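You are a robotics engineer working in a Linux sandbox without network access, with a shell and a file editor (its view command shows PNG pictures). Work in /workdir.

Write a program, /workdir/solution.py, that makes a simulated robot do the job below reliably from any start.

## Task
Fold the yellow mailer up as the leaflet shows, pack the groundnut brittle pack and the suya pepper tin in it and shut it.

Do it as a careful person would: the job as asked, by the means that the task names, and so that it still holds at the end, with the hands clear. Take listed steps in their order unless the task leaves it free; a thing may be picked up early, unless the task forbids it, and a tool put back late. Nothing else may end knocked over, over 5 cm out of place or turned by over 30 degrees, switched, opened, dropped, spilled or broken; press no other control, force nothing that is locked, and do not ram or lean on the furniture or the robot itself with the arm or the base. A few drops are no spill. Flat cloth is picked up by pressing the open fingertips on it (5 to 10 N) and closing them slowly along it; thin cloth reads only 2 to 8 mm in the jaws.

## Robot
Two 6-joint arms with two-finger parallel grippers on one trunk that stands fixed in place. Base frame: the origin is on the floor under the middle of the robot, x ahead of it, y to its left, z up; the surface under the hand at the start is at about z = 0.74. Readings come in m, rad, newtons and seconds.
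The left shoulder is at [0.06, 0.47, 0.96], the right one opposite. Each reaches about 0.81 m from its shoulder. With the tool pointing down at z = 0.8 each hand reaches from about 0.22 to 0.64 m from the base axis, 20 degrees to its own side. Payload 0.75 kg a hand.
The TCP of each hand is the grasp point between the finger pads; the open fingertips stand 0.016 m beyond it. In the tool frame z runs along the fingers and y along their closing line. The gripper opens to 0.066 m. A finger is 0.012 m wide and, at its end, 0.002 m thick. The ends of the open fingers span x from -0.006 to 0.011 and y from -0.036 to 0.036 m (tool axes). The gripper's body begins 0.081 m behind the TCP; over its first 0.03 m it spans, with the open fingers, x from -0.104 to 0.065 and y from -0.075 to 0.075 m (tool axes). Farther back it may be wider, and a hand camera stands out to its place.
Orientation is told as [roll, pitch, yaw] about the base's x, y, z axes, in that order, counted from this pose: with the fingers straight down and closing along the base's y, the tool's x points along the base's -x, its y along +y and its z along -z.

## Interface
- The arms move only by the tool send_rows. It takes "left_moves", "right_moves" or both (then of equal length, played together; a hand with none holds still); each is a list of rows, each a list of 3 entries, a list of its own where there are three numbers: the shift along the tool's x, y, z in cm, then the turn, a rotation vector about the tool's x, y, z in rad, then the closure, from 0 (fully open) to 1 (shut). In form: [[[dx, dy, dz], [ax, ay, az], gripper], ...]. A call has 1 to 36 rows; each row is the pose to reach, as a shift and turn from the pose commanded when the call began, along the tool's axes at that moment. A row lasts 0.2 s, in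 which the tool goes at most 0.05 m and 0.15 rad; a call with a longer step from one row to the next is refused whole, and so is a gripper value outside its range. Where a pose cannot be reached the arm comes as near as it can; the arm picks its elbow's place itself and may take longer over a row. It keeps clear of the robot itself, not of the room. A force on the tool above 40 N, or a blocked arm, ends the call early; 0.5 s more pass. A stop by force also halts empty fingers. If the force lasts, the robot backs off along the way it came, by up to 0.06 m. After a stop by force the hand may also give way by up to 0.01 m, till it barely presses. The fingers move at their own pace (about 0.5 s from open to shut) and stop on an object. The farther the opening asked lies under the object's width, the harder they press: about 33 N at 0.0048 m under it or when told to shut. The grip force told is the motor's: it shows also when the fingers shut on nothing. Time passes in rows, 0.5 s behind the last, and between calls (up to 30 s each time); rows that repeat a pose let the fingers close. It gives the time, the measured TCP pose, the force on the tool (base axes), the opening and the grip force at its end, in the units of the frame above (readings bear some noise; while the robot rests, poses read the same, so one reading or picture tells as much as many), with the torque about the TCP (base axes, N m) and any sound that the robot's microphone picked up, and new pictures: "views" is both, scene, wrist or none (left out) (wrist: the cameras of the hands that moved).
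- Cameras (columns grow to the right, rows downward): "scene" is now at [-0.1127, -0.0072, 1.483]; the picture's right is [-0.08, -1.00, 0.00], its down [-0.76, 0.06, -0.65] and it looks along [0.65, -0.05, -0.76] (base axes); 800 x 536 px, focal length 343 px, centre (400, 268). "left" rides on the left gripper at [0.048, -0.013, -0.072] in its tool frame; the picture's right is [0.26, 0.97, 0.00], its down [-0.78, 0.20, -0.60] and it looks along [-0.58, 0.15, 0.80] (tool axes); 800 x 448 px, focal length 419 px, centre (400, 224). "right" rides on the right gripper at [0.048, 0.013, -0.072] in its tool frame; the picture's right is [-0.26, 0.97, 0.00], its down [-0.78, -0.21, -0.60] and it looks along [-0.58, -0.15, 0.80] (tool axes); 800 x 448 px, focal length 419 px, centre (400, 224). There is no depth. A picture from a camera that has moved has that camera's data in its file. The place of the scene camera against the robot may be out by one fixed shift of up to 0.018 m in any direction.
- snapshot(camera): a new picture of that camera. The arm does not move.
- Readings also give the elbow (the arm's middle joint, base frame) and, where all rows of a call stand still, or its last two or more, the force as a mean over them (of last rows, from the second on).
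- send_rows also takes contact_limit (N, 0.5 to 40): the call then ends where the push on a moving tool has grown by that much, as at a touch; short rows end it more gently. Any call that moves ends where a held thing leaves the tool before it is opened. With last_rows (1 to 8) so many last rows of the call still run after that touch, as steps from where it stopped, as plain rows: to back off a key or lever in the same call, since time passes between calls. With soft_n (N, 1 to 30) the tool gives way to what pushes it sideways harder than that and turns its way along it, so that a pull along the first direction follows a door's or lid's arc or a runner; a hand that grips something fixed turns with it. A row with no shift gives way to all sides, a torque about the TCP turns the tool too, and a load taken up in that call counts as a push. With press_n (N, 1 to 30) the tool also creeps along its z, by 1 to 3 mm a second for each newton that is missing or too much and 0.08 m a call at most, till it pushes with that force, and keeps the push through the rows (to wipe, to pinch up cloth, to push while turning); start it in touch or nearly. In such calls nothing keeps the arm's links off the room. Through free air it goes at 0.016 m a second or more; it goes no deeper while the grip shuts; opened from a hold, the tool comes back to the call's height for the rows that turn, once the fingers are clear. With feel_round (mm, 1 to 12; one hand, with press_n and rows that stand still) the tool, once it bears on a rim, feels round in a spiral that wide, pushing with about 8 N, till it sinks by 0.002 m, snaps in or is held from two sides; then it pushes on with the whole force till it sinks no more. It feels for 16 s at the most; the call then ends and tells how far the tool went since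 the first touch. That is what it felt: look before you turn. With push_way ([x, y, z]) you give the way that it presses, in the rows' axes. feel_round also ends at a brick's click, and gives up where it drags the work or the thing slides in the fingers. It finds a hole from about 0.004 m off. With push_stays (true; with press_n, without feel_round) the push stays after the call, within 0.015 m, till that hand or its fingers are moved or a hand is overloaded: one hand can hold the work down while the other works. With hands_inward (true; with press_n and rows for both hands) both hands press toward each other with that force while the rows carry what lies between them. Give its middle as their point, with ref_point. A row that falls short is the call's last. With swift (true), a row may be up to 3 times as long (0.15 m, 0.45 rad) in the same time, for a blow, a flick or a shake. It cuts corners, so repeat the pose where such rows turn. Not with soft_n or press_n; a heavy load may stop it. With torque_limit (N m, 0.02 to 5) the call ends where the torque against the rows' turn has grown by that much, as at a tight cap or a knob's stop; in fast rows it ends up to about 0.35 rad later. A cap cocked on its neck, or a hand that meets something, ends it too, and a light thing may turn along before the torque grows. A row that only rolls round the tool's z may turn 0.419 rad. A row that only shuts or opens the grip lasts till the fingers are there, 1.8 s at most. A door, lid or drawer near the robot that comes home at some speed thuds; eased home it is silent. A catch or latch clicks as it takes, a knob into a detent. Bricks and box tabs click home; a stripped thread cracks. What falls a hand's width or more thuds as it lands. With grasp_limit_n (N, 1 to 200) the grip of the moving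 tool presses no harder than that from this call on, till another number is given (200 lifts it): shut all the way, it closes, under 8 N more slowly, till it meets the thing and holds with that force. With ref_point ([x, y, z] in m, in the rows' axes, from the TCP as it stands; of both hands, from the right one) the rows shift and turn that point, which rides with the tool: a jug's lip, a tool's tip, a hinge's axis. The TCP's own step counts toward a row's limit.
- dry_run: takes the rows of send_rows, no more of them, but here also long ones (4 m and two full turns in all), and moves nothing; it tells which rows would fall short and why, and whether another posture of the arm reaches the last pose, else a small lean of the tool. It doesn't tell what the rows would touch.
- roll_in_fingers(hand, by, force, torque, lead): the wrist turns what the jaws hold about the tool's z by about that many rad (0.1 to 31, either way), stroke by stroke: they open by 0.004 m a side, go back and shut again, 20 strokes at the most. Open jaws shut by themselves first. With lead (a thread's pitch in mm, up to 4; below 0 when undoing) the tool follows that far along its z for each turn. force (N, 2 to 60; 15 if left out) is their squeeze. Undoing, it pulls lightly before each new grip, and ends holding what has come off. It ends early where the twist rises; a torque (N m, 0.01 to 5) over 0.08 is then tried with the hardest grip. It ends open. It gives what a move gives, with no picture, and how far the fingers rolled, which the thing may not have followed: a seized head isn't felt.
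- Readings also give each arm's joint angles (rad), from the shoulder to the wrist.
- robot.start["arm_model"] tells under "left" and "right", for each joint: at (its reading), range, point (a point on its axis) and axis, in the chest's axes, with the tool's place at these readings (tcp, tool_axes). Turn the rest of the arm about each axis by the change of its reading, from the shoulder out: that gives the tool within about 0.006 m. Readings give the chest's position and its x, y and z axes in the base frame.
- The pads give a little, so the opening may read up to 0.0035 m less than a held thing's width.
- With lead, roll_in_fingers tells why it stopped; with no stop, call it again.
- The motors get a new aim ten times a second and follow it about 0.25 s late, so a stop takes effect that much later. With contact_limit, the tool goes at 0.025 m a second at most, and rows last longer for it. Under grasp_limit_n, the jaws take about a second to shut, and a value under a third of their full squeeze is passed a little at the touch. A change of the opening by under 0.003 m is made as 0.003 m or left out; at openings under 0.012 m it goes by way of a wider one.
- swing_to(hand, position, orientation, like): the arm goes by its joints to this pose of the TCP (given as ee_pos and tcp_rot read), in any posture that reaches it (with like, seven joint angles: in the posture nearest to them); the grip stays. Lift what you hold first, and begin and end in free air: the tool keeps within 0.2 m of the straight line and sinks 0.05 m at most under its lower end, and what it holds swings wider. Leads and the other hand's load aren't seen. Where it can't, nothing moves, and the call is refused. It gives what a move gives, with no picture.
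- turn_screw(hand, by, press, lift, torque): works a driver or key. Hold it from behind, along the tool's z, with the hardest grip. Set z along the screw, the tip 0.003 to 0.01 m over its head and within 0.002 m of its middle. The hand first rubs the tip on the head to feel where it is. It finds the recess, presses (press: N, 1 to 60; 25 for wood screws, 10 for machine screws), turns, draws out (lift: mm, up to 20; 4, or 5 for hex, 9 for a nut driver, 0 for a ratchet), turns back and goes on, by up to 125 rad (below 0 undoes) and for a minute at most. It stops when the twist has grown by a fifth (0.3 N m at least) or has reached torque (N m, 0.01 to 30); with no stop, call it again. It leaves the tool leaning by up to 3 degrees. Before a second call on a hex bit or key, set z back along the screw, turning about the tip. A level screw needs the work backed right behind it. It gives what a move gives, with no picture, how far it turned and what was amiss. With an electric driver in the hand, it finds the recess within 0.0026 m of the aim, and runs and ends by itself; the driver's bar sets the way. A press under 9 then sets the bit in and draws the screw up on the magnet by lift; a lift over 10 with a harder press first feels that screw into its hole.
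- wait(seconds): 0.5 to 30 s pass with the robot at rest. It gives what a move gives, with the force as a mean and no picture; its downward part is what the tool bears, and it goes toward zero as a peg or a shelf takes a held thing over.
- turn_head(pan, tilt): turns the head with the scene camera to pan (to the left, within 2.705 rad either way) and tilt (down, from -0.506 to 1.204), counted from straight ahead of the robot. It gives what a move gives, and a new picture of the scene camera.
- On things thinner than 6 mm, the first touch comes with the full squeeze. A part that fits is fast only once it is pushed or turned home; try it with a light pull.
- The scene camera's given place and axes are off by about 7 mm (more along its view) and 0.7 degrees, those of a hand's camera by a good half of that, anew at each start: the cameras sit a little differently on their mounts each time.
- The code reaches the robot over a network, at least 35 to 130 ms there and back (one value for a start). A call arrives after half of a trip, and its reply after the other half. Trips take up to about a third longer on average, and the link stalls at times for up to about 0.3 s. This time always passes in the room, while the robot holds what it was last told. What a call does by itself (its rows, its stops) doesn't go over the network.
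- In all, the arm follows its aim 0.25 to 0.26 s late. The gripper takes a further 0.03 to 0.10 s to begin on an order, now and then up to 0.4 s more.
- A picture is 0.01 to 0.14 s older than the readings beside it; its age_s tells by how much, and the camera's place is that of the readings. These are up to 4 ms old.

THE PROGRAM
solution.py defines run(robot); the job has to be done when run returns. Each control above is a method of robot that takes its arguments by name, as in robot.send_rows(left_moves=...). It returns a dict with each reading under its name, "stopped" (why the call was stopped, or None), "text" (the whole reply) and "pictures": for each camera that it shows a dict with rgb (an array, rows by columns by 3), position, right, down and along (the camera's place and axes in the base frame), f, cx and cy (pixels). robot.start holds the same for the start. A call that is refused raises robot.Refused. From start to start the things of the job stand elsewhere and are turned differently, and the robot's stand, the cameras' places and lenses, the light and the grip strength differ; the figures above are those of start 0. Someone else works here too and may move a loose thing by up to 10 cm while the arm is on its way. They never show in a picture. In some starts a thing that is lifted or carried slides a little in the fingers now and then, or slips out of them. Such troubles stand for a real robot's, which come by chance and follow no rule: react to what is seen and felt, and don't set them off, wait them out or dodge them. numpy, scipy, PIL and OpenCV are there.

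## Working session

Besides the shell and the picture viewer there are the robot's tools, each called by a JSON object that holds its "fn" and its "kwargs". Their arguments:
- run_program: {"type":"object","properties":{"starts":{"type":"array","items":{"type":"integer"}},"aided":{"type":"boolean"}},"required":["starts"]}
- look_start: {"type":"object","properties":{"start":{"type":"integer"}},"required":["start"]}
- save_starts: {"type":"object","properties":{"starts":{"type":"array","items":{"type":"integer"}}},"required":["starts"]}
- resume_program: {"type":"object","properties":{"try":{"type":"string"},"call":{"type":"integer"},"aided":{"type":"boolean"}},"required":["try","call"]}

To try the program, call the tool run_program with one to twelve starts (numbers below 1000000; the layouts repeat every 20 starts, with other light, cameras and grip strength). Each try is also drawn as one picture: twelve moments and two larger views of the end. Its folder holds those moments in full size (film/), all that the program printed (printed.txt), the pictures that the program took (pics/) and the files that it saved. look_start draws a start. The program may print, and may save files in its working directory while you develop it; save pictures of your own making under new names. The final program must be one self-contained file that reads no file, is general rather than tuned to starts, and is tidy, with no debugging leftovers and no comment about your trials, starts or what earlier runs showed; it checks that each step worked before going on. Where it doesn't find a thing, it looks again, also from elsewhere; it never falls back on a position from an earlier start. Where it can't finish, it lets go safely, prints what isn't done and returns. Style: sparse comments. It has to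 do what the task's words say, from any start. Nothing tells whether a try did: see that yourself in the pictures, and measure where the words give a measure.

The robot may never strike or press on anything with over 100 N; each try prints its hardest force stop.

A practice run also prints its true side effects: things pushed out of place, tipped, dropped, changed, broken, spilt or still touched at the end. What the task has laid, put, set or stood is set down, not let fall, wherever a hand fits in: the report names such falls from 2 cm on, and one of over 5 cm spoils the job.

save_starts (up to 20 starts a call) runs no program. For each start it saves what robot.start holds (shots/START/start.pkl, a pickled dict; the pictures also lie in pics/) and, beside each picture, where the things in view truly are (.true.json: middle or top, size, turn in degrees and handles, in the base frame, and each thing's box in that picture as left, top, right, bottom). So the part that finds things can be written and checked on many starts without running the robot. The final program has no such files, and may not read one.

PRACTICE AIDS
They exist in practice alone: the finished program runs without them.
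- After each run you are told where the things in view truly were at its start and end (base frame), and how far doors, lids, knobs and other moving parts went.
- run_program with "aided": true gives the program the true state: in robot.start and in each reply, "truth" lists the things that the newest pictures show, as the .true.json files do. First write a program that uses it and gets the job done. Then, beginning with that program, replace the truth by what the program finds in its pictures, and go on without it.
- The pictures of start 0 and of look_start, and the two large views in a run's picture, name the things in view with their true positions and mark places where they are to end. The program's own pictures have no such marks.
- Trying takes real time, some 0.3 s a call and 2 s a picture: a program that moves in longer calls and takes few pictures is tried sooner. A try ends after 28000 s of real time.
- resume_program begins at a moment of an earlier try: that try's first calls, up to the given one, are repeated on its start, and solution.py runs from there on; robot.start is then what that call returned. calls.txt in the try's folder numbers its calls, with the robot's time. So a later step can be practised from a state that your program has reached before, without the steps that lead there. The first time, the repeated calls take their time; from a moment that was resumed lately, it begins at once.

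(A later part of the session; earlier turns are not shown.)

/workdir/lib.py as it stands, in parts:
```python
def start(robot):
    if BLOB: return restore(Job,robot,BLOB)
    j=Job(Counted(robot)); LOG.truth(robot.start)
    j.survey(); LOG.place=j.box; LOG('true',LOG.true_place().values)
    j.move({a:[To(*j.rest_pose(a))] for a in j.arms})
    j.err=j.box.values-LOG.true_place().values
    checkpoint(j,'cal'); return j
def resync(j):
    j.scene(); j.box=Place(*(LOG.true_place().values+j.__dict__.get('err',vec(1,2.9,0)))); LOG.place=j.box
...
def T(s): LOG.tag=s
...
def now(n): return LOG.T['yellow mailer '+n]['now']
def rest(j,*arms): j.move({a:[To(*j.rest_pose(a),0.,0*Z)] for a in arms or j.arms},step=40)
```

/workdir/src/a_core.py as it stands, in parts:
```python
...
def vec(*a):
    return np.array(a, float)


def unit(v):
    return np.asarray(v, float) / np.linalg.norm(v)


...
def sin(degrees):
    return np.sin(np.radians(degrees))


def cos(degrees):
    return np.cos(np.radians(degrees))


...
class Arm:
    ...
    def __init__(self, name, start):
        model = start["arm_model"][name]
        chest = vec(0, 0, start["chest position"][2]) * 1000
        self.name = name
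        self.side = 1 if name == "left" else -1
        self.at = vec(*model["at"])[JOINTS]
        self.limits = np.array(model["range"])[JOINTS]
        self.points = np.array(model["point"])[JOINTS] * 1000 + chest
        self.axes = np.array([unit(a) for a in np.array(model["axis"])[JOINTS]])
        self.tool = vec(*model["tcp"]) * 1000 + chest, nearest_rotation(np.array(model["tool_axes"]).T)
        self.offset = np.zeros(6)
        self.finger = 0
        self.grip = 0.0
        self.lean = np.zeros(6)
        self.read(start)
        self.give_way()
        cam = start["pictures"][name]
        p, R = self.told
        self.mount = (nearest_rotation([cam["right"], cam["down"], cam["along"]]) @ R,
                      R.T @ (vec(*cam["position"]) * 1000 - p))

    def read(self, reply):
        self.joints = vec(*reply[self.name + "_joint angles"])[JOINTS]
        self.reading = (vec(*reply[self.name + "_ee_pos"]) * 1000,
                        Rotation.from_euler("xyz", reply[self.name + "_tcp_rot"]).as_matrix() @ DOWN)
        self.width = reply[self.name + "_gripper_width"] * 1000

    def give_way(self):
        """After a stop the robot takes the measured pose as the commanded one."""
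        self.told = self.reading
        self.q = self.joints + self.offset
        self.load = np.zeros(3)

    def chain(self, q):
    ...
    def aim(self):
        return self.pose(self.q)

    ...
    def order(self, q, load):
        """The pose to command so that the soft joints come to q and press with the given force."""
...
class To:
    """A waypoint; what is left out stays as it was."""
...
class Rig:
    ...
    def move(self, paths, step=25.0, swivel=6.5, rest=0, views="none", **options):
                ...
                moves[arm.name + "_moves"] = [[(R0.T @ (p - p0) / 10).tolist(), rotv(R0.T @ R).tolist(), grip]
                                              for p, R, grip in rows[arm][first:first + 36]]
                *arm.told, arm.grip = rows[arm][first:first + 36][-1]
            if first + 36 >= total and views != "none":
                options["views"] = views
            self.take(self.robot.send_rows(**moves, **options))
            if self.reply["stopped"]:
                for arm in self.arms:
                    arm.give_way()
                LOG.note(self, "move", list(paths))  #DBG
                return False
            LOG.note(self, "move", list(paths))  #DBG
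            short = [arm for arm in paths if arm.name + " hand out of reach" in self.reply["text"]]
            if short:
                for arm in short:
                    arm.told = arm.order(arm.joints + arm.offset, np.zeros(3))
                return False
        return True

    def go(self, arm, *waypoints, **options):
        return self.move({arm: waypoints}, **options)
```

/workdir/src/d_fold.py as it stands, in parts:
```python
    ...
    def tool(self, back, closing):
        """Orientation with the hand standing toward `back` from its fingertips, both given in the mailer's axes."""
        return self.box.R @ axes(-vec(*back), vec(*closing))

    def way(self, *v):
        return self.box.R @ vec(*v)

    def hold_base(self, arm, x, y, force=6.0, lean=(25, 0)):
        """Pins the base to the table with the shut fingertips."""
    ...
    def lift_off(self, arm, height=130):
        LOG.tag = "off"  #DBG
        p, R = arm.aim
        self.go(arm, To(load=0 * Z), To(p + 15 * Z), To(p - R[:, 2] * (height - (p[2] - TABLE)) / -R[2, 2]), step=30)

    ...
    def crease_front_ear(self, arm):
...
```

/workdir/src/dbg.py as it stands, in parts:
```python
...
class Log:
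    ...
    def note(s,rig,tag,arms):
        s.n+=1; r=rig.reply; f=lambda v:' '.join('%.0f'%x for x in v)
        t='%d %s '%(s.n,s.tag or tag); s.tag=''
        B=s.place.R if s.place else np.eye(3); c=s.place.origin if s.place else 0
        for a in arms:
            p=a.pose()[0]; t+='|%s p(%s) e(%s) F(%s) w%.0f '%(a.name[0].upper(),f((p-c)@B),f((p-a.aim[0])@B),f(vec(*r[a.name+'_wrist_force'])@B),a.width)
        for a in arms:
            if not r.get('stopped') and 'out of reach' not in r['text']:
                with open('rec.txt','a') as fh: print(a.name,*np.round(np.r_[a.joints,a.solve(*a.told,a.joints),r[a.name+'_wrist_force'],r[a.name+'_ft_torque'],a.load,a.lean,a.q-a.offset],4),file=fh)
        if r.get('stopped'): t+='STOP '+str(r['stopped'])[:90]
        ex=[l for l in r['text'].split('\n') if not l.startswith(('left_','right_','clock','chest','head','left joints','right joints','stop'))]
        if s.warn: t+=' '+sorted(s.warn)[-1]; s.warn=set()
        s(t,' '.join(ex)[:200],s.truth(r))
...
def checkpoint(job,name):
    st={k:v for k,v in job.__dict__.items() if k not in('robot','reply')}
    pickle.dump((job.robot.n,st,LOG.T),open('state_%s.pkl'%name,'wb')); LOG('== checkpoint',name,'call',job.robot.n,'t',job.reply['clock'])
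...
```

```bash
cd /workdir && cat src/c_task.py && cat src/d_fold.py && cat lib.py && cat e3.py && cat build.py && cat lg && cat sh.py
```

```text
# ---------------------------------------------------------------- the job

class Job(Rig):

    def rest_pose(self, arm):
        return vec(330, 330 * arm.side, 930), turn(Z, -45 * arm.side) @ DOWN

    def scene(self):
        reply = self.robot.snapshot(camera="scene")
        LOG(self.robot.n, "snap", LOG.truth(reply))  #DBG
        return View(reply["pictures"]["scene"], self.head)

    def survey(self):
        """Finds the blank, and by it how the arms and the cameras truly stand."""
        for arm in self.arms:
            self.swing(arm, *self.rest_pose(arm))
        overview = View(self.take(self.robot.turn_head(pan=0.0, tilt=0.95))["pictures"]["scene"])
        score, place = search_blank(overview)
        LOG("blank", score, place.values)  #DBG
        taken = {arm: [] for arm in self.arms}
        middle = place.at(0, 40, 0)
        for x, y, z, yaw, inward, forward in ((-20, 200, 860, -60, 0, 0), (60, 170, 840, -110, 20, 10), (-30, 150, 830, -20, 20, -10),
                                              (110, 150, 850, -150, 15, 15), (0, 130, 820, -80, 40, 0), (-50, 140, 850, 15, 5, 0),
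                                              (20, 120, 810, -125, 30, -10)):
            paths = {}
            for arm in self.arms:
                s = arm.side
                p = vec(0.5 * (middle[0] + 350) + x, 0.5 * middle[1] + s * y, z)
                paths[arm] = [To(p, turn(X, -s * inward) @ turn(Y, -forward) @ turn(Z, s * yaw) @ DOWN)]
            self.move(paths, rest=1, views="wrist")
            for arm in self.arms:
                taken[arm].append((arm.joints, self.reply["pictures"][arm.name]))
        mounts = {}
        for arm in self.arms:
            arm.mount, quality = find_mount([picture for _, picture in taken[arm]], arm.mount, arm.width)
            mounts[arm] = arm.mount
            LOG("mount", quality, arm.mount[1])  #DBG
        guess = place
        for reaches in ((60, 45, 35, 25, 18, 12, 8, 5, 4, 3), (18, 12, 8, 5, 4, 3)):
            shots = []
            for arm in self.arms:
                for joints, picture in taken[arm]:
                    view = View(picture, arm.camera(joints))
                    info, count = fit_blank(view, place, reaches)
                    LOG(arm.name, count)  #DBG
                    if count > 60:
                        shots.append((arm, joints, view, place, info))
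            place, sizes = calibrate(shots, mounts, guess)
            LOG("cal", place.values, sizes, [np.degrees(a.offset) for a in self.arms])  #DBG
        for arm in self.arms:
            arm.q = arm.q + arm.offset
        fit_blank(overview, place, (16, 12, 8, 5, 3, 2))
        self.head = overview.R, overview.t
        self.box = place


    # ------------------------------------------------------------ helpers in the mailer's frame

    def tool(self, back, closing):
        """Orientation with the hand standing toward `back` from its fingertips, both given in the mailer's axes."""
        return self.box.R @ axes(-vec(*back), vec(*closing))

    def way(self, *v):
        return self.box.R @ vec(*v)

    def hold_base(self, arm, x, y, force=6.0, lean=(25, 0)):
        """Pins the base to the table with the shut fingertips."""
        arm.finger = 0
        R = self.tool((-arm.side * sin(lean[0]), sin(lean[1]), cos(lean[0])), (0, -arm.side, 0))
        LOG.tag = "over"  #DBG
        self.go(arm, To(self.box.at(x - arm.side * 30, y, 130), R, 1.0), To(self.box.at(x, y, 12)), step=35)
        LOG.tag = "hold"  #DBG
        self.go(arm, To(self.box.at(x, y, 4.5)), To(load=-force * Z), step=5)

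    def lift_off(self, arm, height=130):
        LOG.tag = "off"  #DBG
        p, R = arm.aim
        self.go(arm, To(load=0 * Z), To(p + 15 * Z), To(p - R[:, 2] * (height - (p[2] - TABLE)) / -R[2, 2]), step=30)

    def drag(self, goal):
        """One stroke: both hands press on the flat blank and slide it toward the goal."""
        start = self.box
        change = goal.values - start.values
        change /= max(1, abs(change[2]) / 35, np.linalg.norm(change[:2]) / 170)
        places = [Place(*(start.values + f * change)) for f in np.linspace(0, 1, 7)]
        spots = {}
        for arm in self.arms:
            def cost(spot):
                track = np.array([place.at(*spot) for place in places])
                reach = np.linalg.norm((track - arm.points[0])[:, :2], axis=1).max()
                return max(reach, 480) + 4 * max(0, 275 - track[:, 0].min())
            spots[arm] = min((vec(-arm.side * x, y, 4.5) for x, y in ((131, 0), (122, 90), (122, -90), (112, 185))), key=cost)
            arm.finger = 0
        over = lambda arm, place: (place.at(*spots[arm]), self.slanted(arm, place.at(*spots[arm])))
        first = {arm: over(arm, start) for arm in self.arms}
        self.move({arm: [To(p + 80 * Z, R, 1.0), To(p + 8 * Z)] for arm, (p, R) in first.items()}, step=35)
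        self.move({arm: [To(p), To(load=-5 * Z)] for arm, (p, R) in first.items()}, step=5)
        paths = {}
        for arm in self.arms:
            pull = 2.5 * unit(places[-1].at(*spots[arm]) - first[arm][0] + 1e-3) + self.way(-arm.side, 0, 0)
            paths[arm] = [To(load=pull - 5 * Z)] + [To(*over(arm, place)) for place in places[1:]]
        self.move(paths, step=8, rest=2)
        self.move({arm: [To(load=0 * Z), To(arm.aim[0] + 25 * Z), To(*self.rest_pose(arm), 0.0)] for arm in self.arms}, step=30)

    def slanted(self, arm, p):
        """Fingers down, leaning toward the arm's own side as far as the reach asks for."""
        out = (p - arm.points[0]) * [1, 1, 0]
        lean = np.clip((np.linalg.norm(out) - 490) / 4, 20, 42)
        back = unit(unit(-out) + Y * arm.side)
        return axes(-back * sin(lean) - Z * cos(lean), Y)

    def pry(self, arm, hinge, out, length, closing, top=48, lean=10):
        """Presses one open finger against a flat panel's edge and takes it up by friction."""
        hinge, out = vec(*hinge, 1.5), vec(*out, 0)
        R = self.tool(out * sin(lean) + Z * cos(lean), (*closing, 0))
        arm.finger = np.sign(self.box.R @ out @ R[:, 1])
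        radial = lambda angle: out * cos(angle) + Z * sin(angle)
        edge = lambda angle: self.box.at(*(hinge + length * radial(angle) + 1.5 * radial(angle - 90)))
        clear = self.way(*out) * 7
        LOG.tag = "pre"  #DBG
        self.go(arm, To(edge(0) + clear + 100 * Z, R, 0.0, 0 * Z), To(edge(0) + clear + 8 * Z), step=35)
        LOG.tag = "in"  #DBG
        self.go(arm, To(edge(0) + clear), To(load=-3 * Z), To(edge(0)), To(load=-8 * self.way(*out) - 2.5 * Z), step=4, rest=1)
        LOG.tag = "lift"  #DBG
        self.go(arm, *[To(edge(a), load=-8 * self.way(*radial(a))) for a in np.arange(8, top + 1, 8)], step=12, views="wrist")
        LOG.tag = "ease"  #DBG
        self.go(arm, To(load=0 * Z), To(edge(top) + 10 * self.way(*radial(top))), To(edge(0) + clear + 35 * Z),
                To(edge(0) + clear + 4 * Z), step=15, views="wrist")

    def fold_flat(self, arm, hinge, out, length, radius, force, end_tool):
        """Goes under a panel that stands a little open, folds it right over and presses the crease."""
        hinge, out = vec(*hinge, 1.5), vec(*out, 0)
        radial = lambda angle: out * cos(angle) + Z * sin(angle)
        at = lambda angle, r, off=1.5: self.box.at(*(hinge + r * radial(angle) + off * radial(angle - 90)))
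        start_tool = arm.aim[1]
        blend = lambda f: rotm(rotv(end_tool @ start_tool.T) * f) @ start_tool
        LOG.tag = "over"  #DBG
        self.go(arm, To(at(0, length - 10, -2)), To(at(25, radius)), *[To(at(a, radius)) for a in (45, 65, 85)],
                *[To(at(a, radius, 2), blend(min(1, (a - 85) / 60)), min(1, (a - 85) / 60)) for a in (105, 125, 145, 160, 172)],
                To(load=-force * Z), step=12, rest=2, views="wrist")
        LOG.tag = "release"  #DBG
        self.go(arm, To(load=0 * Z), *[To(at(a, radius, 2)) for a in (160, 140, 120, 100, 80)], To(at(75, length + 40)), step=15)

    def crease_back_ear(self, arm):
        s = -arm.side
        self.pry(arm, (95 * s, 86), (s, 0), 53.8, (-1, 0))
        self.fold_flat(arm, (95 * s, 86), (s, 0), 53.8, 36, 6, self.tool((s * sin(22), 0, cos(22)), (-1, 0, 0)))

    def crease_front_wall(self, arm):
        s = -arm.side
        self.pry(arm, (40 * s, -59), (0, -1), 64.5, (0, s), lean=6)
        self.fold_flat(arm, (40 * s, -59), (0, -1), 64.5, 48, 12, self.tool((s * sin(15), -sin(10), 1), (0, s, 0)))

    def crease_front_ear(self, arm):
        s = -arm.side
        R = self.tool((s * sin(10), 0, cos(10)), (0, s, 0))
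        arm.finger = s
        at = lambda x, y, z=42: self.box.at(s * x, y, z)
        LOG.tag = "pre"  #DBG
        self.go(arm, To(at(128, -85, 120), R, 0.0), To(at(128, -82)), step=30)
        LOG.tag = "round"  #DBG
        self.go(arm, *[To(at(*p)) for p in ((128, -58), (122, -40), (105, -28), (85, -27), (68, -33), (62, -42, 38))], step=10, views="wrist")
        arm.finger = 0
        LOG.tag = "pinch"  #DBG
        self.go(arm, To(at(62, -58, 35), grip=1.0), step=10, rest=4, views="wrist")
        LOG.tag = "open"  #DBG
        self.go(arm, To(grip=0.6), To(at(62, -58, 90)), step=10, views="wrist")

    def raise_side(self, arm):
        s = -arm.side
        self.pry(arm, (167 * s, -5), (s, 0), 65.5, (-1, 0))
        at = lambda x, z: self.box.at(s * x, -5, z)
        R = self.tool((s * sin(35), 0, cos(35)), (-1, 0, 0))
        LOG.tag = "sweep"  #DBG
        self.go(arm, To(at(222, 6)), To(at(205, 25), R), To(at(180, 42)), To(at(150, 48)), To(at(120, 50)), To(at(102, 52)), step=12, views="wrist")
        LOG.tag = "top"  #DBG
        self.go(arm, To(at(100, 75)), To(at(90, 92)), To(at(70, 92)), To(at(55, 78)), step=12, views="wrist")
        LOG.tag = "back"  #DBG
        self.go(arm, To(at(75, 100)), To(at(120, 105)), To(at(180, 95)), To(at(230, 90)), step=15, views="wrist")
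def start(robot):
    if BLOB: return restore(Job,robot,BLOB)
    j=Job(Counted(robot)); LOG.truth(robot.start)
    j.survey(); LOG.place=j.box; LOG('true',LOG.true_place().values)
    j.move({a:[To(*j.rest_pose(a))] for a in j.arms})
    j.err=j.box.values-LOG.true_place().values
    checkpoint(j,'cal'); return j
def resync(j):
    j.scene(); j.box=Place(*(LOG.true_place().values+j.__dict__.get('err',vec(1,2.9,0)))); LOG.place=j.box
def O(j,z,y): return j.box.R@axes(vec(*z),vec(*y))
def T(s): LOG.tag=s
def hold(j,a,x,y,R,f=6):
    a.finger=0
    T('over'); j.go(a,To(j.box.at(x,y,90),R,1.),To(j.box.at(x,y,12)))
    T('hold'); j.go(a,To(j.box.at(x,y,4.5)),To(load=-f*Z),step=4,rest=1)
def now(n): return LOG.T['yellow mailer '+n]['now']
def rest(j,*arms): j.move({a:[To(*j.rest_pose(a),0.,0*Z)] for a in arms or j.arms},step=40)
def run(robot):
    j=start(robot); L,R=j.arms
    for a in j.arms: a.finger=0
    goal=Place(378,-5,-92)
    for i in range(3):
        j.drag(goal); resync(j); d=j.box.values-goal.values; LOG('drag',d)
        if abs(d[2])<2.5 and np.abs(d[:2]).max()<7: break
    checkpoint(j,'drag')
    j.hold_base(L,-20,10); resync(j); j.crease_back_ear(R); j.lift_off(L); rest(j); resync(j)
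    j.hold_base(R,20,10); resync(j); j.crease_back_ear(L); j.lift_off(R); rest(j); resync(j); checkpoint(j,'bears')
    j.hold_base(L,-55,30); resync(j); j.crease_front_wall(R); rest(j,R); resync(j); checkpoint(j,'front')
    if now('front wall')<70: return
    j.crease_front_ear(R); rest(j,R); resync(j); checkpoint(j,'rfe')
    j.raise_side(R); j.lift_off(L); rest(j); resync(j); checkpoint(j,'rside')
import sys,glob,base64
# build.py expfile [run_prefix checkpoint]
src=''.join(open('src/'+f).read() for f in ('a_core.py','dbg.py','b_vision.py','c_task.py','d_fold.py'))
e=open('lib.py').read()+open(sys.argv[1]).read(); blob=''
if len(sys.argv)>2:
    R=sorted(glob.glob('runs/'+sys.argv[2]+'*'))[-1]; b=open(f'{R}/state_{sys.argv[3]}.pkl','rb').read(); blob=base64.b64encode(b).decode()
    print(R,[l for l in open(R+'/log.txt') if l.startswith('== checkpoint '+sys.argv[3]+' ')])
open('solution.py','w').write(src+'_reg()\nBLOB=%r\n'%blob+e)
compile(open('solution.py').read(),'s','exec')
#!/bin/bash
R=$(ls -d /workdir/runs/* | tail -1); [ -n "$1" ] && R=$(ls -d /workdir/runs/$1* | tail -1)
grep -v '^left [0-9]\|^right [0-9]' $R/log.txt | cut -c1-${2:-230}; grep -i -A12 traceback $R/printed.txt
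import sys,glob,os
from mont import *
# sh.py run|last cols scale kind[:i,j,k | :a-b]   (indices into the list of that kind's pictures)
R=sys.argv[1]
R=sorted(glob.glob('runs/*'))[-1] if R=='last' else sorted(glob.glob('runs/'+R+'*'))[-1]
cols=int(sys.argv[2]); sc=float(sys.argv[3])
if os.path.exists('m1.png'): os.remove('m1.png')
N={'r':'right','l':'left','s':'scene','a':'*'}; fs=[]
for i in sys.argv[4:]:
    al=[f for f in sorted(glob.glob(f'{R}/pics/*_{N[i[0]]}.png')) if '/000_' not in f]
    fs+=al if len(i)==1 else sum([eval('al[%s]'%k) if ':' in k else [al[int(k)]] for k in i[1:].split(',')],[])
ims=[]
for f in fs:
    im=cv2.imread(f)
    if 'scene' in f: im=cv2.resize(im[150:374,200:600],None,fx=2,fy=2,interpolation=cv2.INTER_CUBIC)
    cv2.putText(im,os.path.basename(f)[:5],(5,30),0,1,(255,255,255),2); ims.append(im)
mont(ims,cols,'m1.png',sc)
```

View /workdir/start0/pics/000_scene.png

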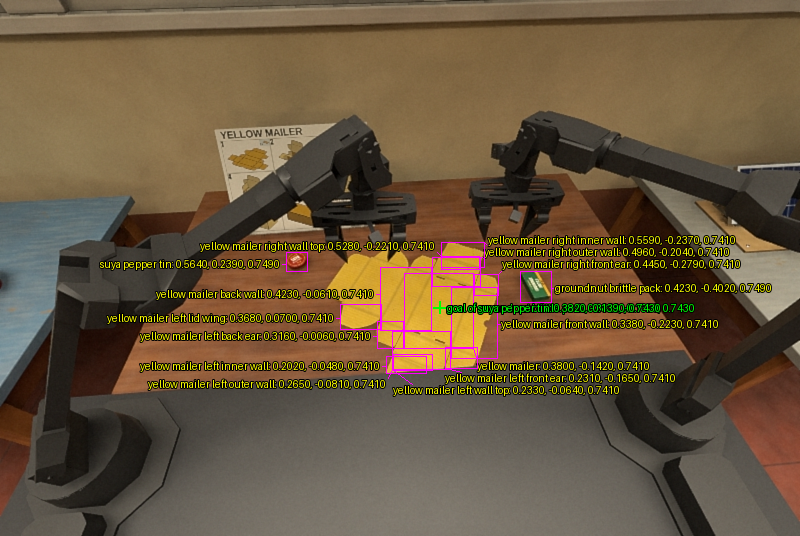

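```bash
cd /workdir && ./lg 014 | tail -60; ls runs; ls runs/014_start12; cat runs/014_start12/printed.txt | tail -20
```

```text
12 move |L p(-133 1 11) e(-2 1 -2) F(1 1 3) w0 |R p(131 -0 10) e(0 -0 -2) F(-1 1 2) w0   # M(306 16 741)y-81 t0 
13 move |L p(-132 2 3) e(-1 2 -1) F(-3 1 13) w0 |R p(132 -0 2) e(1 -0 -2) F(2 -0 12) w0   
14 move |L p(-95 84 3) e(2 -5 -2) F(-7 -9 12) w0 |R p(158 38 3) e(-2 -2 -2) F(2 -8 10) w0   # M(360 -2 741)y-86 t0 
15 move |L p(-307 70 193) e(-1 1 3) F(3 5 -1) w66 |R p(344 -33 191) e(-1 1 1) F(-2 5 -1) w66   # M(360 -2 742)y-86 t0 
16 snap 
drag [-14.43   3.73   5.93]
17 move |L p(-130 -1 11) e(1 -1 -2) F(2 0 2) w0 |R p(132 -1 12) e(1 -1 -0) F(-2 2 3) w0   
18 move |L p(-130 -1 3) e(1 -1 -1) F(-1 -1 14) w0 |R p(133 -2 2) e(2 -2 -2) F(4 -4 18) w0   # M(360 -2 741)y-86 t0 
19 move |L p(-122 22 3) e(3 -6 -2) F(-4 -7 11) w0 |R p(136 0 3) e(1 -0 -1) F(-5 4 6) w0   # M(368 -5 741)y-89 t0 
20 move |L p(-332 -9 191) e(1 2 1) F(3 5 -1) w66 |R p(325 -55 191) e(-1 1 1) F(-3 6 -1) w66   # M(369 -5 742)y-89 t0 
21 snap 
drag [-5.43  0.73  2.93]
22 move |L p(-132 -1 12) e(-1 -1 -0) F(0 1 3) w0 |R p(132 -3 12) e(1 -3 -1) F(-0 1 4) w0   
23 move |L p(-132 -1 4) e(-1 -1 -1) F(-3 -3 13) w0 |R p(132 -3 3) e(1 -3 -1) F(5 -3 15) w0   # M(369 -5 741)y-89 t0 
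24 move |L p(-127 6 3) e(3 -6 -2) F(-7 -12 14) w0 |R p(133 -3 3) e(1 -2 -2) F(-2 2 8) w0   
25 move |L p(-334 -36 191) e(1 1 1) F(4 5 -0) w66 |R p(325 -49 191) e(-0 -1 1) F(-2 4 -0) w66   # M(369 -5 742)y-89 t0 
26 snap 
drag [-5.43  0.73  2.93]
== checkpoint drag call 26 t 69.7
27 over |L p(-21 9 12) e(-1 -1 0) F(-5 -4 3) w0   
28 hold |L p(-18 10 4) e(2 0 -0) F(-9 -7 16) w0   # M(370 -6 741)y-89 t0 
29 snap 
30 pre |R p(156 86 10) e(0 -0 2) F(-0 1 3) w66   # M(370 -7 741)y-89 t0 
31 in |R p(150 87 -0) e(2 1 -0) F(11 -5 7) w66   # M(371 -7 741)y-89 t0 
32 lift |R p(123 78 36) e(-9 -8 -5) F(2 -3 -2) w66   # M(371 -6 741)y-89 t0 rbe=3 
33 ease |R p(159 83 1) e(3 -3 -3) F(3 -2 3) w66   # M(371 -7 741)y-89 t0 rbe=3 
34 over |R p(61 86 2) e(2 0 -6) F(8 -10 11) w0   # M(373 -6 741)y-88 t0 rbe=5 
35 release |R p(121 85 92) e(1 -1 0) F(-6 8 -4) w0   
36 off |L p(-77 10 131) e(2 1 1) F(7 4 -3) w0   # M(373 -6 742)y-88 t0 rbe=5 
37 move |L p(-336 -38 191) e(0 0 1) F(3 6 1) w66 |R p(324 -48 190) e(0 1 0) F(-3 6 -1) w66   
38 snap 
39 over |R p(21 10 11) e(1 -0 -1) F(6 -5 2) w0   
40 hold |R p(19 11 4) e(-1 1 -1) F(10 -7 16) w0   # M(374 -5 741)y-88 t0 rbe=5 
41 snap 
42 pre |L p(-155 85 7) e(0 -1 -1) F(1 1 2) w66   # M(374 -4 741)y-88 t0 rbe=5 
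43 in |L p(-148 86 -0) e(0 0 -0) F(-13 -8 6) w66   
44 lift |L p(-123 76 36) e(9 -10 -4) F(-4 -4 -2) w66   # M(375 -4 741)y-88 t0 lbe=5 rbe=5 
45 ease |L p(-157 84 2) e(-1 -2 -2) F(1 1 3) w66   
46 over |L p(-52 81 8) e(0 0 0) F(-1 -0 3) w0 STOP stopped in row 20 (left hand): the held thing left the tool; the commanded pose is now the  # M(379 -2 741)y-90 t0 lbe=172 rbe=5 
47 release |L p(-116 88 106) e(5 2 14) F(5 9 -3) w0   # M(379 -2 741)y-90 t0 lbe=90 rbe=5 
48 off |R p(77 15 140) e(-2 2 10) F(-6 6 -3) w0   
49 move |L p(-332 -36 197) e(3 0 7) F(4 5 -1) w66 |R p(323 -57 197) e(-1 1 7) F(-4 6 -1) w66   
50 snap 
== checkpoint bears call 50 t 132.6
51 over |L p(-51 34 25) e(4 4 13) F(-5 -6 3) w0   
52 hold |L p(-52 33 6) e(3 3 1) F(-2 -1 3) w0   
53 snap 
54 pre |R p(37 -127 17) e(-3 3 9) F(-2 1 3) w66   
55 in |R p(42 -105 5) e(2 19 5) F(2 -2 0) w66   
56 lift |R p(45 -90 50) e(5 13 1) F(-1 1 -5) w66   # M(379 -3 741)y-90 t0 lbe=90 rbe=5 
57 ease |R p(36 -127 12) e(-4 4 8) F(-1 0 3) w66   
58 over |R p(41 -14 3) e(1 -2 -8) F(7 -5 10) w0   
59 release |R p(39 -85 112) e(-1 2 10) F(-2 2 -5) w0   
60 move |R p(327 -50 196) e(-2 2 6) F(-5 4 -2) w66   
61 snap 
== checkpoint front call 61 t 166.4
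002_start0
003_start6
004_start12
004_start17
005_start17
006_start17
007_start12
008_start15
008_start16
009_start2
010_start2
011_start2
012_start2
013_start12
014_start12
calls.txt
film
film.png
log.txt
pics
printed.txt
rec.txt
solution.py
state_bears.pkl
state_drag.pkl
state_front.pkl
```

```bash
cd /workdir && python3 - <<'E'
import re
s=open('src/a_core.py').read()
s=s.replace('''        self.read(start)
        self.give_way()
''','''        self.read(start)
        self.told, self.q, self.load = self.reading, self.joints, np.zeros(3)
''')
s=s.replace('''        """After a stop the robot takes the measured pose as the commanded one."""
        self.told = self.reading
        self.q = self.joints + self.offset
        self.load = np.zeros(3)
''','''        """After a stop the robot holds the pose that it has got to."""
        self.q, self.lean = self.joints + self.offset, np.zeros(6)
        self.told = self.order(self.q, np.zeros(3))
''')
s=s.replace('''                    arm.told = arm.order(arm.joints + arm.offset, np.zeros(3))
''','''                    arm.give_way()
''')
open('src/a_core.py','w').write(s)
s=open('src/dbg.py').read()
s=s.replace("t+='STOP '+str(r['stopped'])[:90]","t+='STOP '+str(r['stopped'])[:200]")
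open('src/dbg.py','w').write(s)
E
cat > e4.py <<'E'
def pry2(j,arm,hinge,out,length,closing,top=48,lean=10,force=8,n=2):
    hinge,out=vec(*hinge,1.5),vec(*out,0)
    R=j.tool(out*sin(lean)+Z*cos(lean),(*closing,0))
    arm.finger=np.sign(j.box.R@out@R[:,1])
    radial=lambda a: out*cos(a)+Z*sin(a)
    edge=lambda a: j.box.at(*(hinge+length*radial(a)+1.5*radial(a-90)))
    clear=j.way(*out)*7
    T('pre'); j.go(arm,To(edge(0)+clear+100*Z,R,0.,0*Z),To(edge(0)+clear+8*Z),step=35)
    T('in'); j.go(arm,To(edge(0)+clear),To(load=-2*Z),To(edge(0)),To(load=-force*j.way(*out)-2*Z),step=4,rest=1)
    T('lift'); j.go(arm,*[To(edge(a),load=-force*j.way(*radial(a))) for a in np.linspace(0,top,n+1)[1:]],step=45,views='wrist')
    T('ease'); j.go(arm,To(load=0*Z),To(edge(top)+10*j.way(*radial(top))),To(edge(0)+clear+35*Z),To(edge(0)+clear+4*Z),step=15,views='wrist')
def over(j,arm,hinge,out,length,radius,force,R1,top=172):
    hinge,out=vec(*hinge,1.5),vec(*out,0)
    radial=lambda a: out*cos(a)+Z*sin(a)
    at=lambda a,r,off=1.5: j.box.at(*(hinge+r*radial(a)+off*radial(a-90)))
    T('over'); j.go(arm,To(at(0,length+5,0)),To(at(0,length-6,0)),To(at(25,radius)),*[To(at(a,radius)) for a in (45,65,85)],*[To(at(a,radius,2),R1) for a in (105,125,145,160,top)],To(load=-force*Z),step=12,rest=2,views='wrist')
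    T('release'); j.go(arm,To(load=0*Z),*[To(at(a,radius,2)) for a in (160,140,120,100,80)],To(at(75,length+40)),step=15,views='wrist')
def run(robot):
    j=start(robot); L,R=j.arms
    j.hold_base(L,-45,25,force=10); resync(j)
    pry2(j,R,(95,86),(1,0),53.8,(-1,0))
    over(j,R,(95,86),(1,0),53.8,36,5,j.tool((sin(15),0,cos(15)),(-1,0,0)))
    resync(j)
    # reverse: inner finger pushes the ear back outward
    R.finger=-R.finger
    Rr=j.tool((-sin(10),0,cos(10)),(-1,0,0))
    at=lambda a,r: j.box.at(95+r*cos(a)-2*sin(a),86,1.5+r*sin(a)+2*cos(a))
    j.go(R,To(at(115,100),Rr),To(at(115,40)))
    for a in (70,40,3):
        T('rev%d'%a); j.go(R,*[To(at(b,40)) for b in np.arange(100,a,-15)],To(at(a,40)),step=12,views='wrist')
        T('back'); j.go(R,*[To(at(b,40)) for b in np.arange(a,110,15)],step=12,views='wrist')
    j.go(R,To(at(110,110))); resync(j)
    pry2(j,R,(40,-59),(0,-1),64.5,(0,1),lean=6,force=10,top=40)
    over(j,R,(40,-59),(0,-1),64.5,48,10,j.tool((sin(10),-sin(12),1),(0,1,0)))
    rest(j,R); resync(j); checkpoint(j,'front')
    if now('front wall')<70: return
    j.crease_front_ear(R); rest(j,R); resync(j); checkpoint(j,'rfe')
E
python3 build.py e4.py 014 drag
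```

```text
runs/014_start12 ['== checkpoint drag call 26 t 69.7\n']
```

{"fn": "resume_program", "kwargs": {"try": "runs/014_start12", "call": 26, "aided": true}}

```text
start 12: the program ran to its end; ended at 130 s after 27 calls; force stops 0; side effects: parcel is still touched; picture: runs/015_start12/film.png
truly, at the start (base frame, m): yellow mailer middle [0.306, 0.016, 0.741], turned -81.0 degrees; groundnut brittle pack middle [0.485, -0.273, 0.749], turned -5.0 degrees; yellow mailer inside top [0.309, 0.016, 0.743], turned -81.0 degrees; suya pepper tin middle [0.513, 0.244, 0.749], turned 33.0 degrees; yellow mailer left back ear middle [0.375, 0.15, 0.741], turned to 0.0 degrees (shut 90.0, open 0.0); yellow mailer left lid wing middle [0.467, 0.155, 0.741], turned to 0.0 degrees (shut 90.0, open 0.0); yellow mailer right outer wall middle [0.327, -0.113, 0.741], turned to -0.0 degrees (shut 90.0, open 0.0); yellow mailer left outer wall middle [0.284, 0.145, 0.741], turned to -0.0 degrees (shut 90.0, open 0.0); yellow mailer right wall top middle [0.333, -0.149, 0.741], turned to 0.0 degrees (shut 90.0, open 0.0); yellow mailer back wall middle [0.396, 0.031, 0.741], turned to -0.0 degrees (shut 90.0, open 0.0); yellow mailer left wall top middle [0.278, 0.18, 0.741], turned to 0.0 degrees (shut 90.0, open 0.0); yellow mailer right inner wall middle [0.339, -0.184, 0.741], turned to 0.0 degrees (shut 90.0, open 0.0); yellow mailer right back ear middle [0.414, -0.089, 0.741], turned to 0.0 degrees (shut 90.0, open 0.0); yellow mailer lid middle [0.485, 0.045, 0.741], turned to -0.0 degrees (shut 90.0, open 0.0); yellow mailer left inner wall middle [0.273, 0.215, 0.741], turned to 0.0 degrees (shut 90.0, open 0.0); yellow mailer right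 front ear middle [0.236, -0.119, 0.741], turned to -0.0 degrees (shut 90.0, open 0.0)
truly, at the end (base frame, m): yellow mailer middle [0.376, -0.008, 0.741], turned -87.0 degrees; groundnut brittle pack middle [0.485, -0.273, 0.749], turned -5.0 degrees; yellow mailer inside top [0.38, -0.008, 0.743], turned -87.0 degrees; suya pepper tin middle [0.513, 0.244, 0.749], turned 33.0 degrees; yellow mailer left outer wall middle [0.369, 0.122, 0.742], turned to 0.0 degrees (shut 90.0, open 0.0); yellow mailer back wall middle [0.468, -0.003, 0.742], turned to 0.0 degrees (shut 90.0, open 0.0); yellow mailer left back ear middle [0.459, 0.118, 0.742], turned to 0.0 degrees (shut 90.0, open 0.0); yellow mailer left wall top middle [0.366, 0.158, 0.742], turned to 0.1 degrees (shut 90.0, open 0.0); yellow mailer front wall middle [0.285, -0.014, 0.742], turned to 0.5 degrees (shut 90.0, open 0.0); yellow mailer left front ear middle [0.279, 0.107, 0.742], turned to 0.0 degrees (shut 90.0, open 0.0); yellow mailer left inner wall middle [0.364, 0.193, 0.742], turned to -0.0 degrees (shut 90.0, open 0.0); yellow mailer left lid wing middle [0.551, 0.113, 0.742], turned to 0.0 degrees (shut 90.0, open 0.0); yellow mailer lid middle [0.557, 0.002, 0.742], turned to -0.0 degrees (shut 90.0, open 0.0); yellow mailer right back ear middle [0.473, -0.119, 0.757], turned to 35.3 degrees (shut 90.0, open 0.0); yellow mailer right outer wall middle [0.384, -0.139, 0.742], turned to 0.0 degrees (shut 90.0, open 0.0); yellow mailer right front ear middle [0.293, -0.135, 0.742], turned to 0.0 degrees (shut 90.0, open 0.0)
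truly, parts that move: yellow mailer left back ear turns from 90 (shut) to 0 (open) degrees: 0 at the start, 0 to 0 on the way, 0 at the end; yellow mailer left lid wing turns from 90 (shut) to 0 (open) degrees: 0 at the start, 0 to 0 on the way, 0 at the end; yellow mailer right outer wall turns from 90 (shut) to 0 (open) degrees: -0 at the start, -0 to -0 on the way, 0 at the end; yellow mailer left outer wall turns from 90 (shut) to 0 (open) degrees: -0 at the start, -0 to -0 on the way, 0 at the end; yellow mailer right wall top turns from 90 (shut) to 0 (open) degrees: 0 at the start, 0 to 0.1 on the way, 0.1 at the end; yellow mailer back wall turns from 90 (shut) to 0 (open) degrees: -0 at the start, -0 to -0 on the way, 0 at the end; yellow mailer left wall top turns from 90 (shut) to 0 (open) degrees: 0 at the start, 0 to 0.1 on the way, 0.1 at the end; yellow mailer right inner wall turns from 90 (shut) to 0 (open) degrees: 0 at the start, 0 to 0 on the way, -0 at the end
```

```bash
cd /workdir && ./lg
```

```text
27 over |L p(-45 23 13) e(0 -2 1) F(-5 -4 3) w0   # M(369 -5 742)y-89 t0 
28 hold |L p(-43 25 5) e(2 0 0) F(-8 -5 23) w0   # M(370 -6 741)y-89 t0 
29 snap 
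30 pre |R p(156 86 10) e(0 -0 2) F(-1 1 3) w66   
31 in |R p(150 87 -1) e(1 1 -1) F(10 -3 3) w66   
32 lift |R p(138 87 35) e(6 1 -5) F(4 1 -3) w66   # M(371 -6 741)y-89 t0 rbe=40 
33 ease |R p(157 86 3) e(1 -0 -1) F(-0 1 2) w66   # M(371 -6 741)y-89 t0 rbe=15 
34 over |R p(61 88 6) e(2 2 -2) F(3 -2 13) w66   # M(371 -7 741)y-89 t0 rbe=172 
35 release |R p(121 86 93) e(0 -0 1) F(-8 8 -3) w66   # M(371 -7 741)y-89 t0 rbe=91 
36 snap 
37 move |R p(77 87 38) e(1 1 1) F(-12 11 -3) w66   
38 rev70 |R p(105 86 41) e(-1 0 1) F(-10 10 -3) w66   # M(371 -7 741)y-89 t0 rbe=71 
39 back |R p(85 86 41) e(-1 0 1) F(8 -8 1) w66   
40 rev40 |R p(123 87 31) e(-1 1 2) F(-9 8 -4) w66   # M(371 -7 741)y-89 t0 rbe=44 
41 back |R p(86 87 42) e(0 1 1) F(8 -8 1) w66   # M(371 -7 741)y-89 t0 rbe=70 
42 rev3 |R p(134 86 6) e(-1 0 0) F(-2 1 4) w66   # M(371 -7 741)y-89 t0 rbe=3 
43 back |R p(81 86 40) e(0 -0 1) F(7 -8 1) w66   # M(371 -7 741)y-89 t0 rbe=35 
44 move |R p(55 87 104) e(-0 1 -0) F(10 -10 -0) w66   
45 snap 
46 pre |R p(40 -131 9) e(0 -0 1) F(-2 0 2) w66   
47 in |R p(40 -123 -1) e(0 0 -1) F(3 -8 5) w66   # M(372 -7 741)y-89 t0 rbe=35 
48 lift |R p(49 -95 35) e(9 15 -7) F(0 -0 -4) w66   # M(376 -8 741)y-87 t0 rbe=35 
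49 ease |R p(42 -130 5) e(2 1 1) F(-2 1 3) w66   
50 over |R p(41 -14 2) e(1 -2 -8) F(6 -5 14) w66   
51 release |R p(42 -89 102) e(2 -1 0) F(0 -0 -3) w66   
52 move |R p(322 -50 193) e(-1 -0 3) F(-3 6 -1) w66   
53 snap 
== checkpoint front call 53 t 130.1
```

```bash
cd /workdir
cat > e4.py <<'E'
def flick(j,arm,hinge,out,length,closing,top=55,lean=6,force=8,down=3,first=True):
    hinge,out=vec(*hinge,1.5),unit(vec(*out,0))
    R=j.tool(out*sin(lean)+Z*cos(lean),(*closing,0))
    arm.finger=np.sign(j.box.R@out@R[:,1])
    radial=lambda a: out*cos(a)+Z*sin(a)
    edge=lambda a: j.box.at(*(hinge+length*radial(a)+1.5*radial(a-90)))
    clear=j.way(*out)*7
    if first: T('pre'); j.go(arm,To(edge(0)+clear+100*Z,R,0.,0*Z),To(edge(0)+clear+8*Z),step=35)
    T('in'); j.go(arm,To(edge(0)+clear),To(load=-down*Z),To(edge(0)),To(load=-force*j.way(*out)-down*Z),step=4,rest=1)
    T('lift'); j.go(arm,To(edge(top),load=-force*j.way(*radial(top/2))),step=140,swift=True,views='wrist')
    T('ease'); j.go(arm,To(load=0*Z),To(edge(top)+10*j.way(*radial(top))),To(edge(0)+clear+35*Z),To(edge(0)+clear+4*Z),step=15,views='both')
def over(j,arm,hinge,out,length,radius,force,R1,top=172):
    hinge,out=vec(*hinge,1.5),vec(*out,0)
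    radial=lambda a: out*cos(a)+Z*sin(a)
    at=lambda a,r,off=1.5: j.box.at(*(hinge+r*radial(a)+off*radial(a-90)))
    T('over'); j.go(arm,To(at(0,length+5,0)),To(at(0,length-6,0)),To(at(25,radius)),*[To(at(a,radius)) for a in (45,65,85)],*[To(at(a,radius,2),R1) for a in (105,125,145,160,top)],To(load=-force*Z),step=12,rest=2,views='wrist')
    T('release'); j.go(arm,To(load=0*Z),*[To(at(a,radius,2)) for a in (160,140,120,100,80)],To(at(75,length+40)),step=15,views='wrist')
def run(robot):
    j=start(robot); L,R=j.arms
    j.hold_base(L,-45,-42,force=12); resync(j)
    for i in range(3):
        flick(j,R,(45,-59),(0,-1),64.5,(0,1),first=i==0)
        if now('front wall')>8: break
    rest(j,R); j.lift_off(L); j.hold_base(L,30,20,force=12); resync(j)
    for i in range(3):
        flick(j,R,(140,-5),(1,0),92.5,(-1,0),top=40,first=i==0)
        if now('right outer wall')>3: break
    j.go(R,To(R.aim[0]+80*Z)); rest(j,R); j.lift_off(L); j.hold_base(L,30,45,force=12); resync(j)
    o=unit(vec(.82,-.57))
    for i in range(3):
        flick(j,R,vec(133,161)-60*o,o,60,-o,top=45,first=i==0,lean=10)
        if now('right lid wing')>8: break
    rest(j,R); resync(j)
E
python3 build.py e4.py 014 drag
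```

```text
runs/014_start12 ['== checkpoint drag call 26 t 69.7\n']
```

{"fn": "resume_program", "kwargs": {"try": "runs/014_start12", "call": 26, "aided": true}}

```text
start 12: the program ran to its end; ended at 163 s after 46 calls; force stops 0; side effects: parcel is still touched; picture: runs/016_start12/film.png
truly, at the start (base frame, m): yellow mailer middle [0.306, 0.016, 0.741], turned -81.0 degrees; groundnut brittle pack middle [0.485, -0.273, 0.749], turned -5.0 degrees; yellow mailer inside top [0.309, 0.016, 0.743], turned -81.0 degrees; suya pepper tin middle [0.513, 0.244, 0.749], turned 33.0 degrees; yellow mailer left back ear middle [0.375, 0.15, 0.741], turned to 0.0 degrees (shut 90.0, open 0.0); yellow mailer left lid wing middle [0.467, 0.155, 0.741], turned to 0.0 degrees (shut 90.0, open 0.0); yellow mailer right outer wall middle [0.327, -0.113, 0.741], turned to -0.0 degrees (shut 90.0, open 0.0); yellow mailer left outer wall middle [0.284, 0.145, 0.741], turned to -0.0 degrees (shut 90.0, open 0.0); yellow mailer right wall top middle [0.333, -0.149, 0.741], turned to 0.0 degrees (shut 90.0, open 0.0); yellow mailer back wall middle [0.396, 0.031, 0.741], turned to -0.0 degrees (shut 90.0, open 0.0); yellow mailer left wall top middle [0.278, 0.18, 0.741], turned to 0.0 degrees (shut 90.0, open 0.0); yellow mailer right inner wall middle [0.339, -0.184, 0.741], turned to 0.0 degrees (shut 90.0, open 0.0); yellow mailer right back ear middle [0.414, -0.089, 0.741], turned to 0.0 degrees (shut 90.0, open 0.0); yellow mailer lid middle [0.485, 0.045, 0.741], turned to -0.0 degrees (shut 90.0, open 0.0); yellow mailer left inner wall middle [0.273, 0.215, 0.741], turned to 0.0 degrees (shut 90.0, open 0.0); yellow mailer right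 front ear middle [0.236, -0.119, 0.741], turned to -0.0 degrees (shut 90.0, open 0.0)
truly, at the end (base frame, m): yellow mailer middle [0.38, -0.004, 0.741], turned -84.0 degrees; groundnut brittle pack middle [0.485, -0.273, 0.749], turned -5.0 degrees; yellow mailer inside top [0.384, -0.003, 0.743], turned -84.0 degrees; suya pepper tin middle [0.513, 0.244, 0.749], turned 33.0 degrees; yellow mailer back wall middle [0.472, 0.006, 0.741], turned to 0.0 degrees (shut 90.0, open 0.0); yellow mailer right back ear middle [0.483, -0.115, 0.742], turned to 0.0 degrees (shut 90.0, open 0.0); yellow mailer right outer wall middle [0.395, -0.134, 0.742], turned to 0.3 degrees (shut 90.0, open 0.0); yellow mailer front wall middle [0.29, -0.014, 0.742], turned to 0.1 degrees (shut 90.0, open 0.0); yellow mailer lid middle [0.561, 0.016, 0.742], turned to 0.0 degrees (shut 90.0, open 0.0); yellow mailer left back ear middle [0.457, 0.126, 0.742], turned to 0.0 degrees (shut 90.0, open 0.0); yellow mailer right wall top middle [0.398, -0.17, 0.742], turned to 6.8 degrees (shut 90.0, open 0.0); yellow mailer left outer wall middle [0.366, 0.126, 0.742], turned to 0.0 degrees (shut 90.0, open 0.0); yellow mailer right lid wing middle [0.573, -0.095, 0.742], turned to 0.3 degrees (shut 90.0, open 0.0); yellow mailer right front ear middle [0.304, -0.134, 0.742], turned to 0.0 degrees (shut 90.0, open 0.0); yellow mailer right inner wall middle [0.402, -0.204, 0.749], turned to 4.5 degrees (shut 90.0, open 0.0); yellow mailer left lid wing middle [0.55, 0.126, 0.742], turned to 0.0 degrees (shut 90.0, open 0.0)
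truly, parts that move: yellow mailer left back ear turns from 90 (shut) to 0 (open) degrees: 0 at the start, 0 to 0 on the way, 0 at the end; yellow mailer left lid wing turns from 90 (shut) to 0 (open) degrees: 0 at the start, 0 to 0 on the way, 0 at the end; yellow mailer right outer wall turns from 90 (shut) to 0 (open) degrees: -0 at the start, -0 to 15.6 on the way, 0.3 at the end; yellow mailer left outer wall turns from 90 (shut) to 0 (open) degrees: -0 at the start, -0 to -0 on the way, 0 at the end; yellow mailer right wall top turns from 90 (shut) to 0 (open) degrees: 0 at the start, 0 to 25.5 on the way, 6.8 at the end; yellow mailer back wall turns from 90 (shut) to 0 (open) degrees: -0 at the start, -0 to -0 on the way, 0 at the end; yellow mailer left wall top turns from 90 (shut) to 0 (open) degrees: 0 at the start, 0 to 0.1 on the way, 0.1 at the end; yellow mailer right inner wall turns from 90 (shut) to 0 (open) degrees: 0 at the start, 0 to 20.5 on the way, 4.5 at the end
```

```bash
cd /workdir && ./lg
```

```text
27 over |L p(-47 -44 12) e(-2 -2 0) F(-5 -3 3) w0   # M(369 -5 742)y-89 t0 
28 hold |L p(-44 -41 4) e(1 1 -0) F(-14 -8 27) w0   # M(370 -6 741)y-89 t0 
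29 snap 
30 pre |R p(46 -132 8) e(1 -1 0) F(-2 1 3) w66   
31 in |R p(46 -124 -2) e(1 -0 -2) F(3 -7 5) w66   # M(371 -6 741)y-89 t0 
32 lift |R p(52 -82 53) e(7 15 -0) F(-1 -0 -4) w66   # M(374 -5 741)y-87 t0 F=1 
33 ease |R p(45 -132 5) e(-0 -1 1) F(-1 2 2) w66   
34 in |R p(50 -117 -2) e(5 7 -2) F(5 -6 2) w66   # M(376 -4 741)y-86 t0 F=0 
35 lift |R p(53 -79 53) e(8 18 -1) F(0 1 -3) w66   # M(378 -3 741)y-85 t0 
36 ease |R p(46 -130 5) e(1 1 1) F(-0 1 2) w66   
37 in |R p(47 -127 -2) e(2 -3 -2) F(5 -7 11) w66   
38 lift |R p(53 -82 49) e(8 15 -5) F(-1 0 -4) w66   # M(379 -3 741)y-84 t0 
39 ease |R p(46 -131 4) e(1 -1 -0) F(-2 -0 3) w66   
40 move |R p(324 -48 191) e(1 1 1) F(-5 4 -1) w66   
41 off |L p(-104 -42 130) e(1 1 0) F(6 5 -2) w0   # M(379 -3 742)y-84 t0 
42 over |L p(32 20 11) e(2 0 -1) F(-8 -6 4) w0   
43 hold |L p(33 21 4) e(3 1 -0) F(-6 -6 24) w0   # M(379 -3 741)y-84 t0 
44 snap 
45 pre |R p(239 -5 11) e(-1 -0 3) F(-1 1 3) w66   
46 in |R p(233 -5 -0) e(0 -0 -0) F(8 -3 8) w66   
47 lift |R p(199 -10 58) e(-12 -5 -1) F(-1 -1 -3) w66   # M(379 -3 741)y-84 t0 rt=1 
48 ease |R p(240 -6 3) e(1 -1 -1) F(-1 1 3) w66   
49 in |R p(238 -5 -1) e(5 -0 -1) F(9 -3 12) w66   
50 lift |R p(206 -7 60) e(-6 -2 -0) F(3 -0 -1) w66   # M(380 -3 741)y-84 t0 ro=7 rt=25 ri=20 
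51 ease |R p(240 -7 4) e(0 -2 -0) F(-2 1 3) w66   # M(380 -3 741)y-84 t0 rt=6 ri=4 
52 in |R p(231 -6 -1) e(-2 -1 -1) F(9 -5 10) w66   
53 lift |R p(201 -8 58) e(-11 -3 -2) F(1 1 -4) w66   # M(380 -3 741)y-84 t0 ro=15 rt=21 ri=16 
54 ease |R p(240 -6 4) e(1 -1 0) F(-1 1 4) w66   # M(380 -3 741)y-84 t0 rt=6 ri=4 
55 move |R p(238 -5 84) e(-1 0 0) F(-0 -1 -5) w66   
56 move |R p(319 -86 190) e(-1 0 -0) F(-2 5 -1) w66   
57 off |L p(-25 14 130) e(-0 0 0) F(7 6 -2) w0   # M(380 -3 742)y-84 t0 rt=6 ri=4 
58 over |L p(30 45 11) e(-0 0 -1) F(-8 -6 3) w0   
59 hold |L p(32 48 4) e(2 3 -0) F(-7 -3 24) w0   # M(380 -3 741)y-84 t0 rt=6 ri=4 
60 snap 
61 pre |R p(139 159 13) e(0 2 5) F(-1 2 3) w66  REACH right 13 [ 0.6  1.4 -0.2  0.1  1.8  1.1]  
62 in |R p(139 159 3) e(5 -2 3) F(1 -2 0) w66  REACH right 1 [0.6 1.4 0.2 0.1 1.4 1.1] right hand out of reach, approached as far as the arm can: row 6 (row 6: joint 2 at its end (1 is at the shoulder); short by 0.005 m and 0.0 ra
63 lift |R p(116 145 37) e(-14 -7 -4) F(0 -0 -4) w66  REACH right 21 [0.6 1.2 0.5 0.1 1.3 1.1]  
64 ease |R p(135 157 6) e(-3 0 2) F(-2 2 2) w66  REACH right 9 [0.6 1.3 0.2 0.1 1.5 1.1]  
65 in |R p(135 159 7) e(2 -2 7) F(8 -13 2) w66  REACH right 0 [0.6 1.4 0.1 0.1 1.5 1.1] right hand out of reach, approached as far as the arm can: row 5 (row 5: joint 2 at its end (1 is at the shoulder); short by 0.005 m and 0.0 r
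66 lift |R p(114 147 35) e(-15 -8 -7) F(-9 14 -5) w66  REACH right 19 [0.6 1.2 0.5 0.1 1.3 1.1]  
67 ease |R p(138 154 -0) e(-1 -3 -4) F(1 -2 8) w66  REACH right 8 [0.6 1.3 0.2 0.1 1.5 1.1]  
68 in |R p(132 159 -1) e(-1 -2 -1) F(-1 7 2) w66  REACH right 0 [0.6 1.5 0.  0.1 1.5 1.1]  # M(380 -4 741)y-84 t0 rt=6 ri=4 
69 lift |R p(114 145 27) e(-14 -11 -15) F(-6 8 -4) w66  REACH right 16 [0.6 1.4 0.  0.1 1.6 1.2]  
70 ease |R p(137 154 0) e(-2 -3 -4) F(7 -15 6) w66  REACH right 18 [ 0.6  1.5 -0.2  0.1  1.7  1.2]  
71 move |R p(311 -94 188) e(-9 -7 -2) F(-3 5 -2) w66  REACH right 0 [ 0.6  1.9 -1.5  0.1  2.7  0.2]  
72 snap 
```

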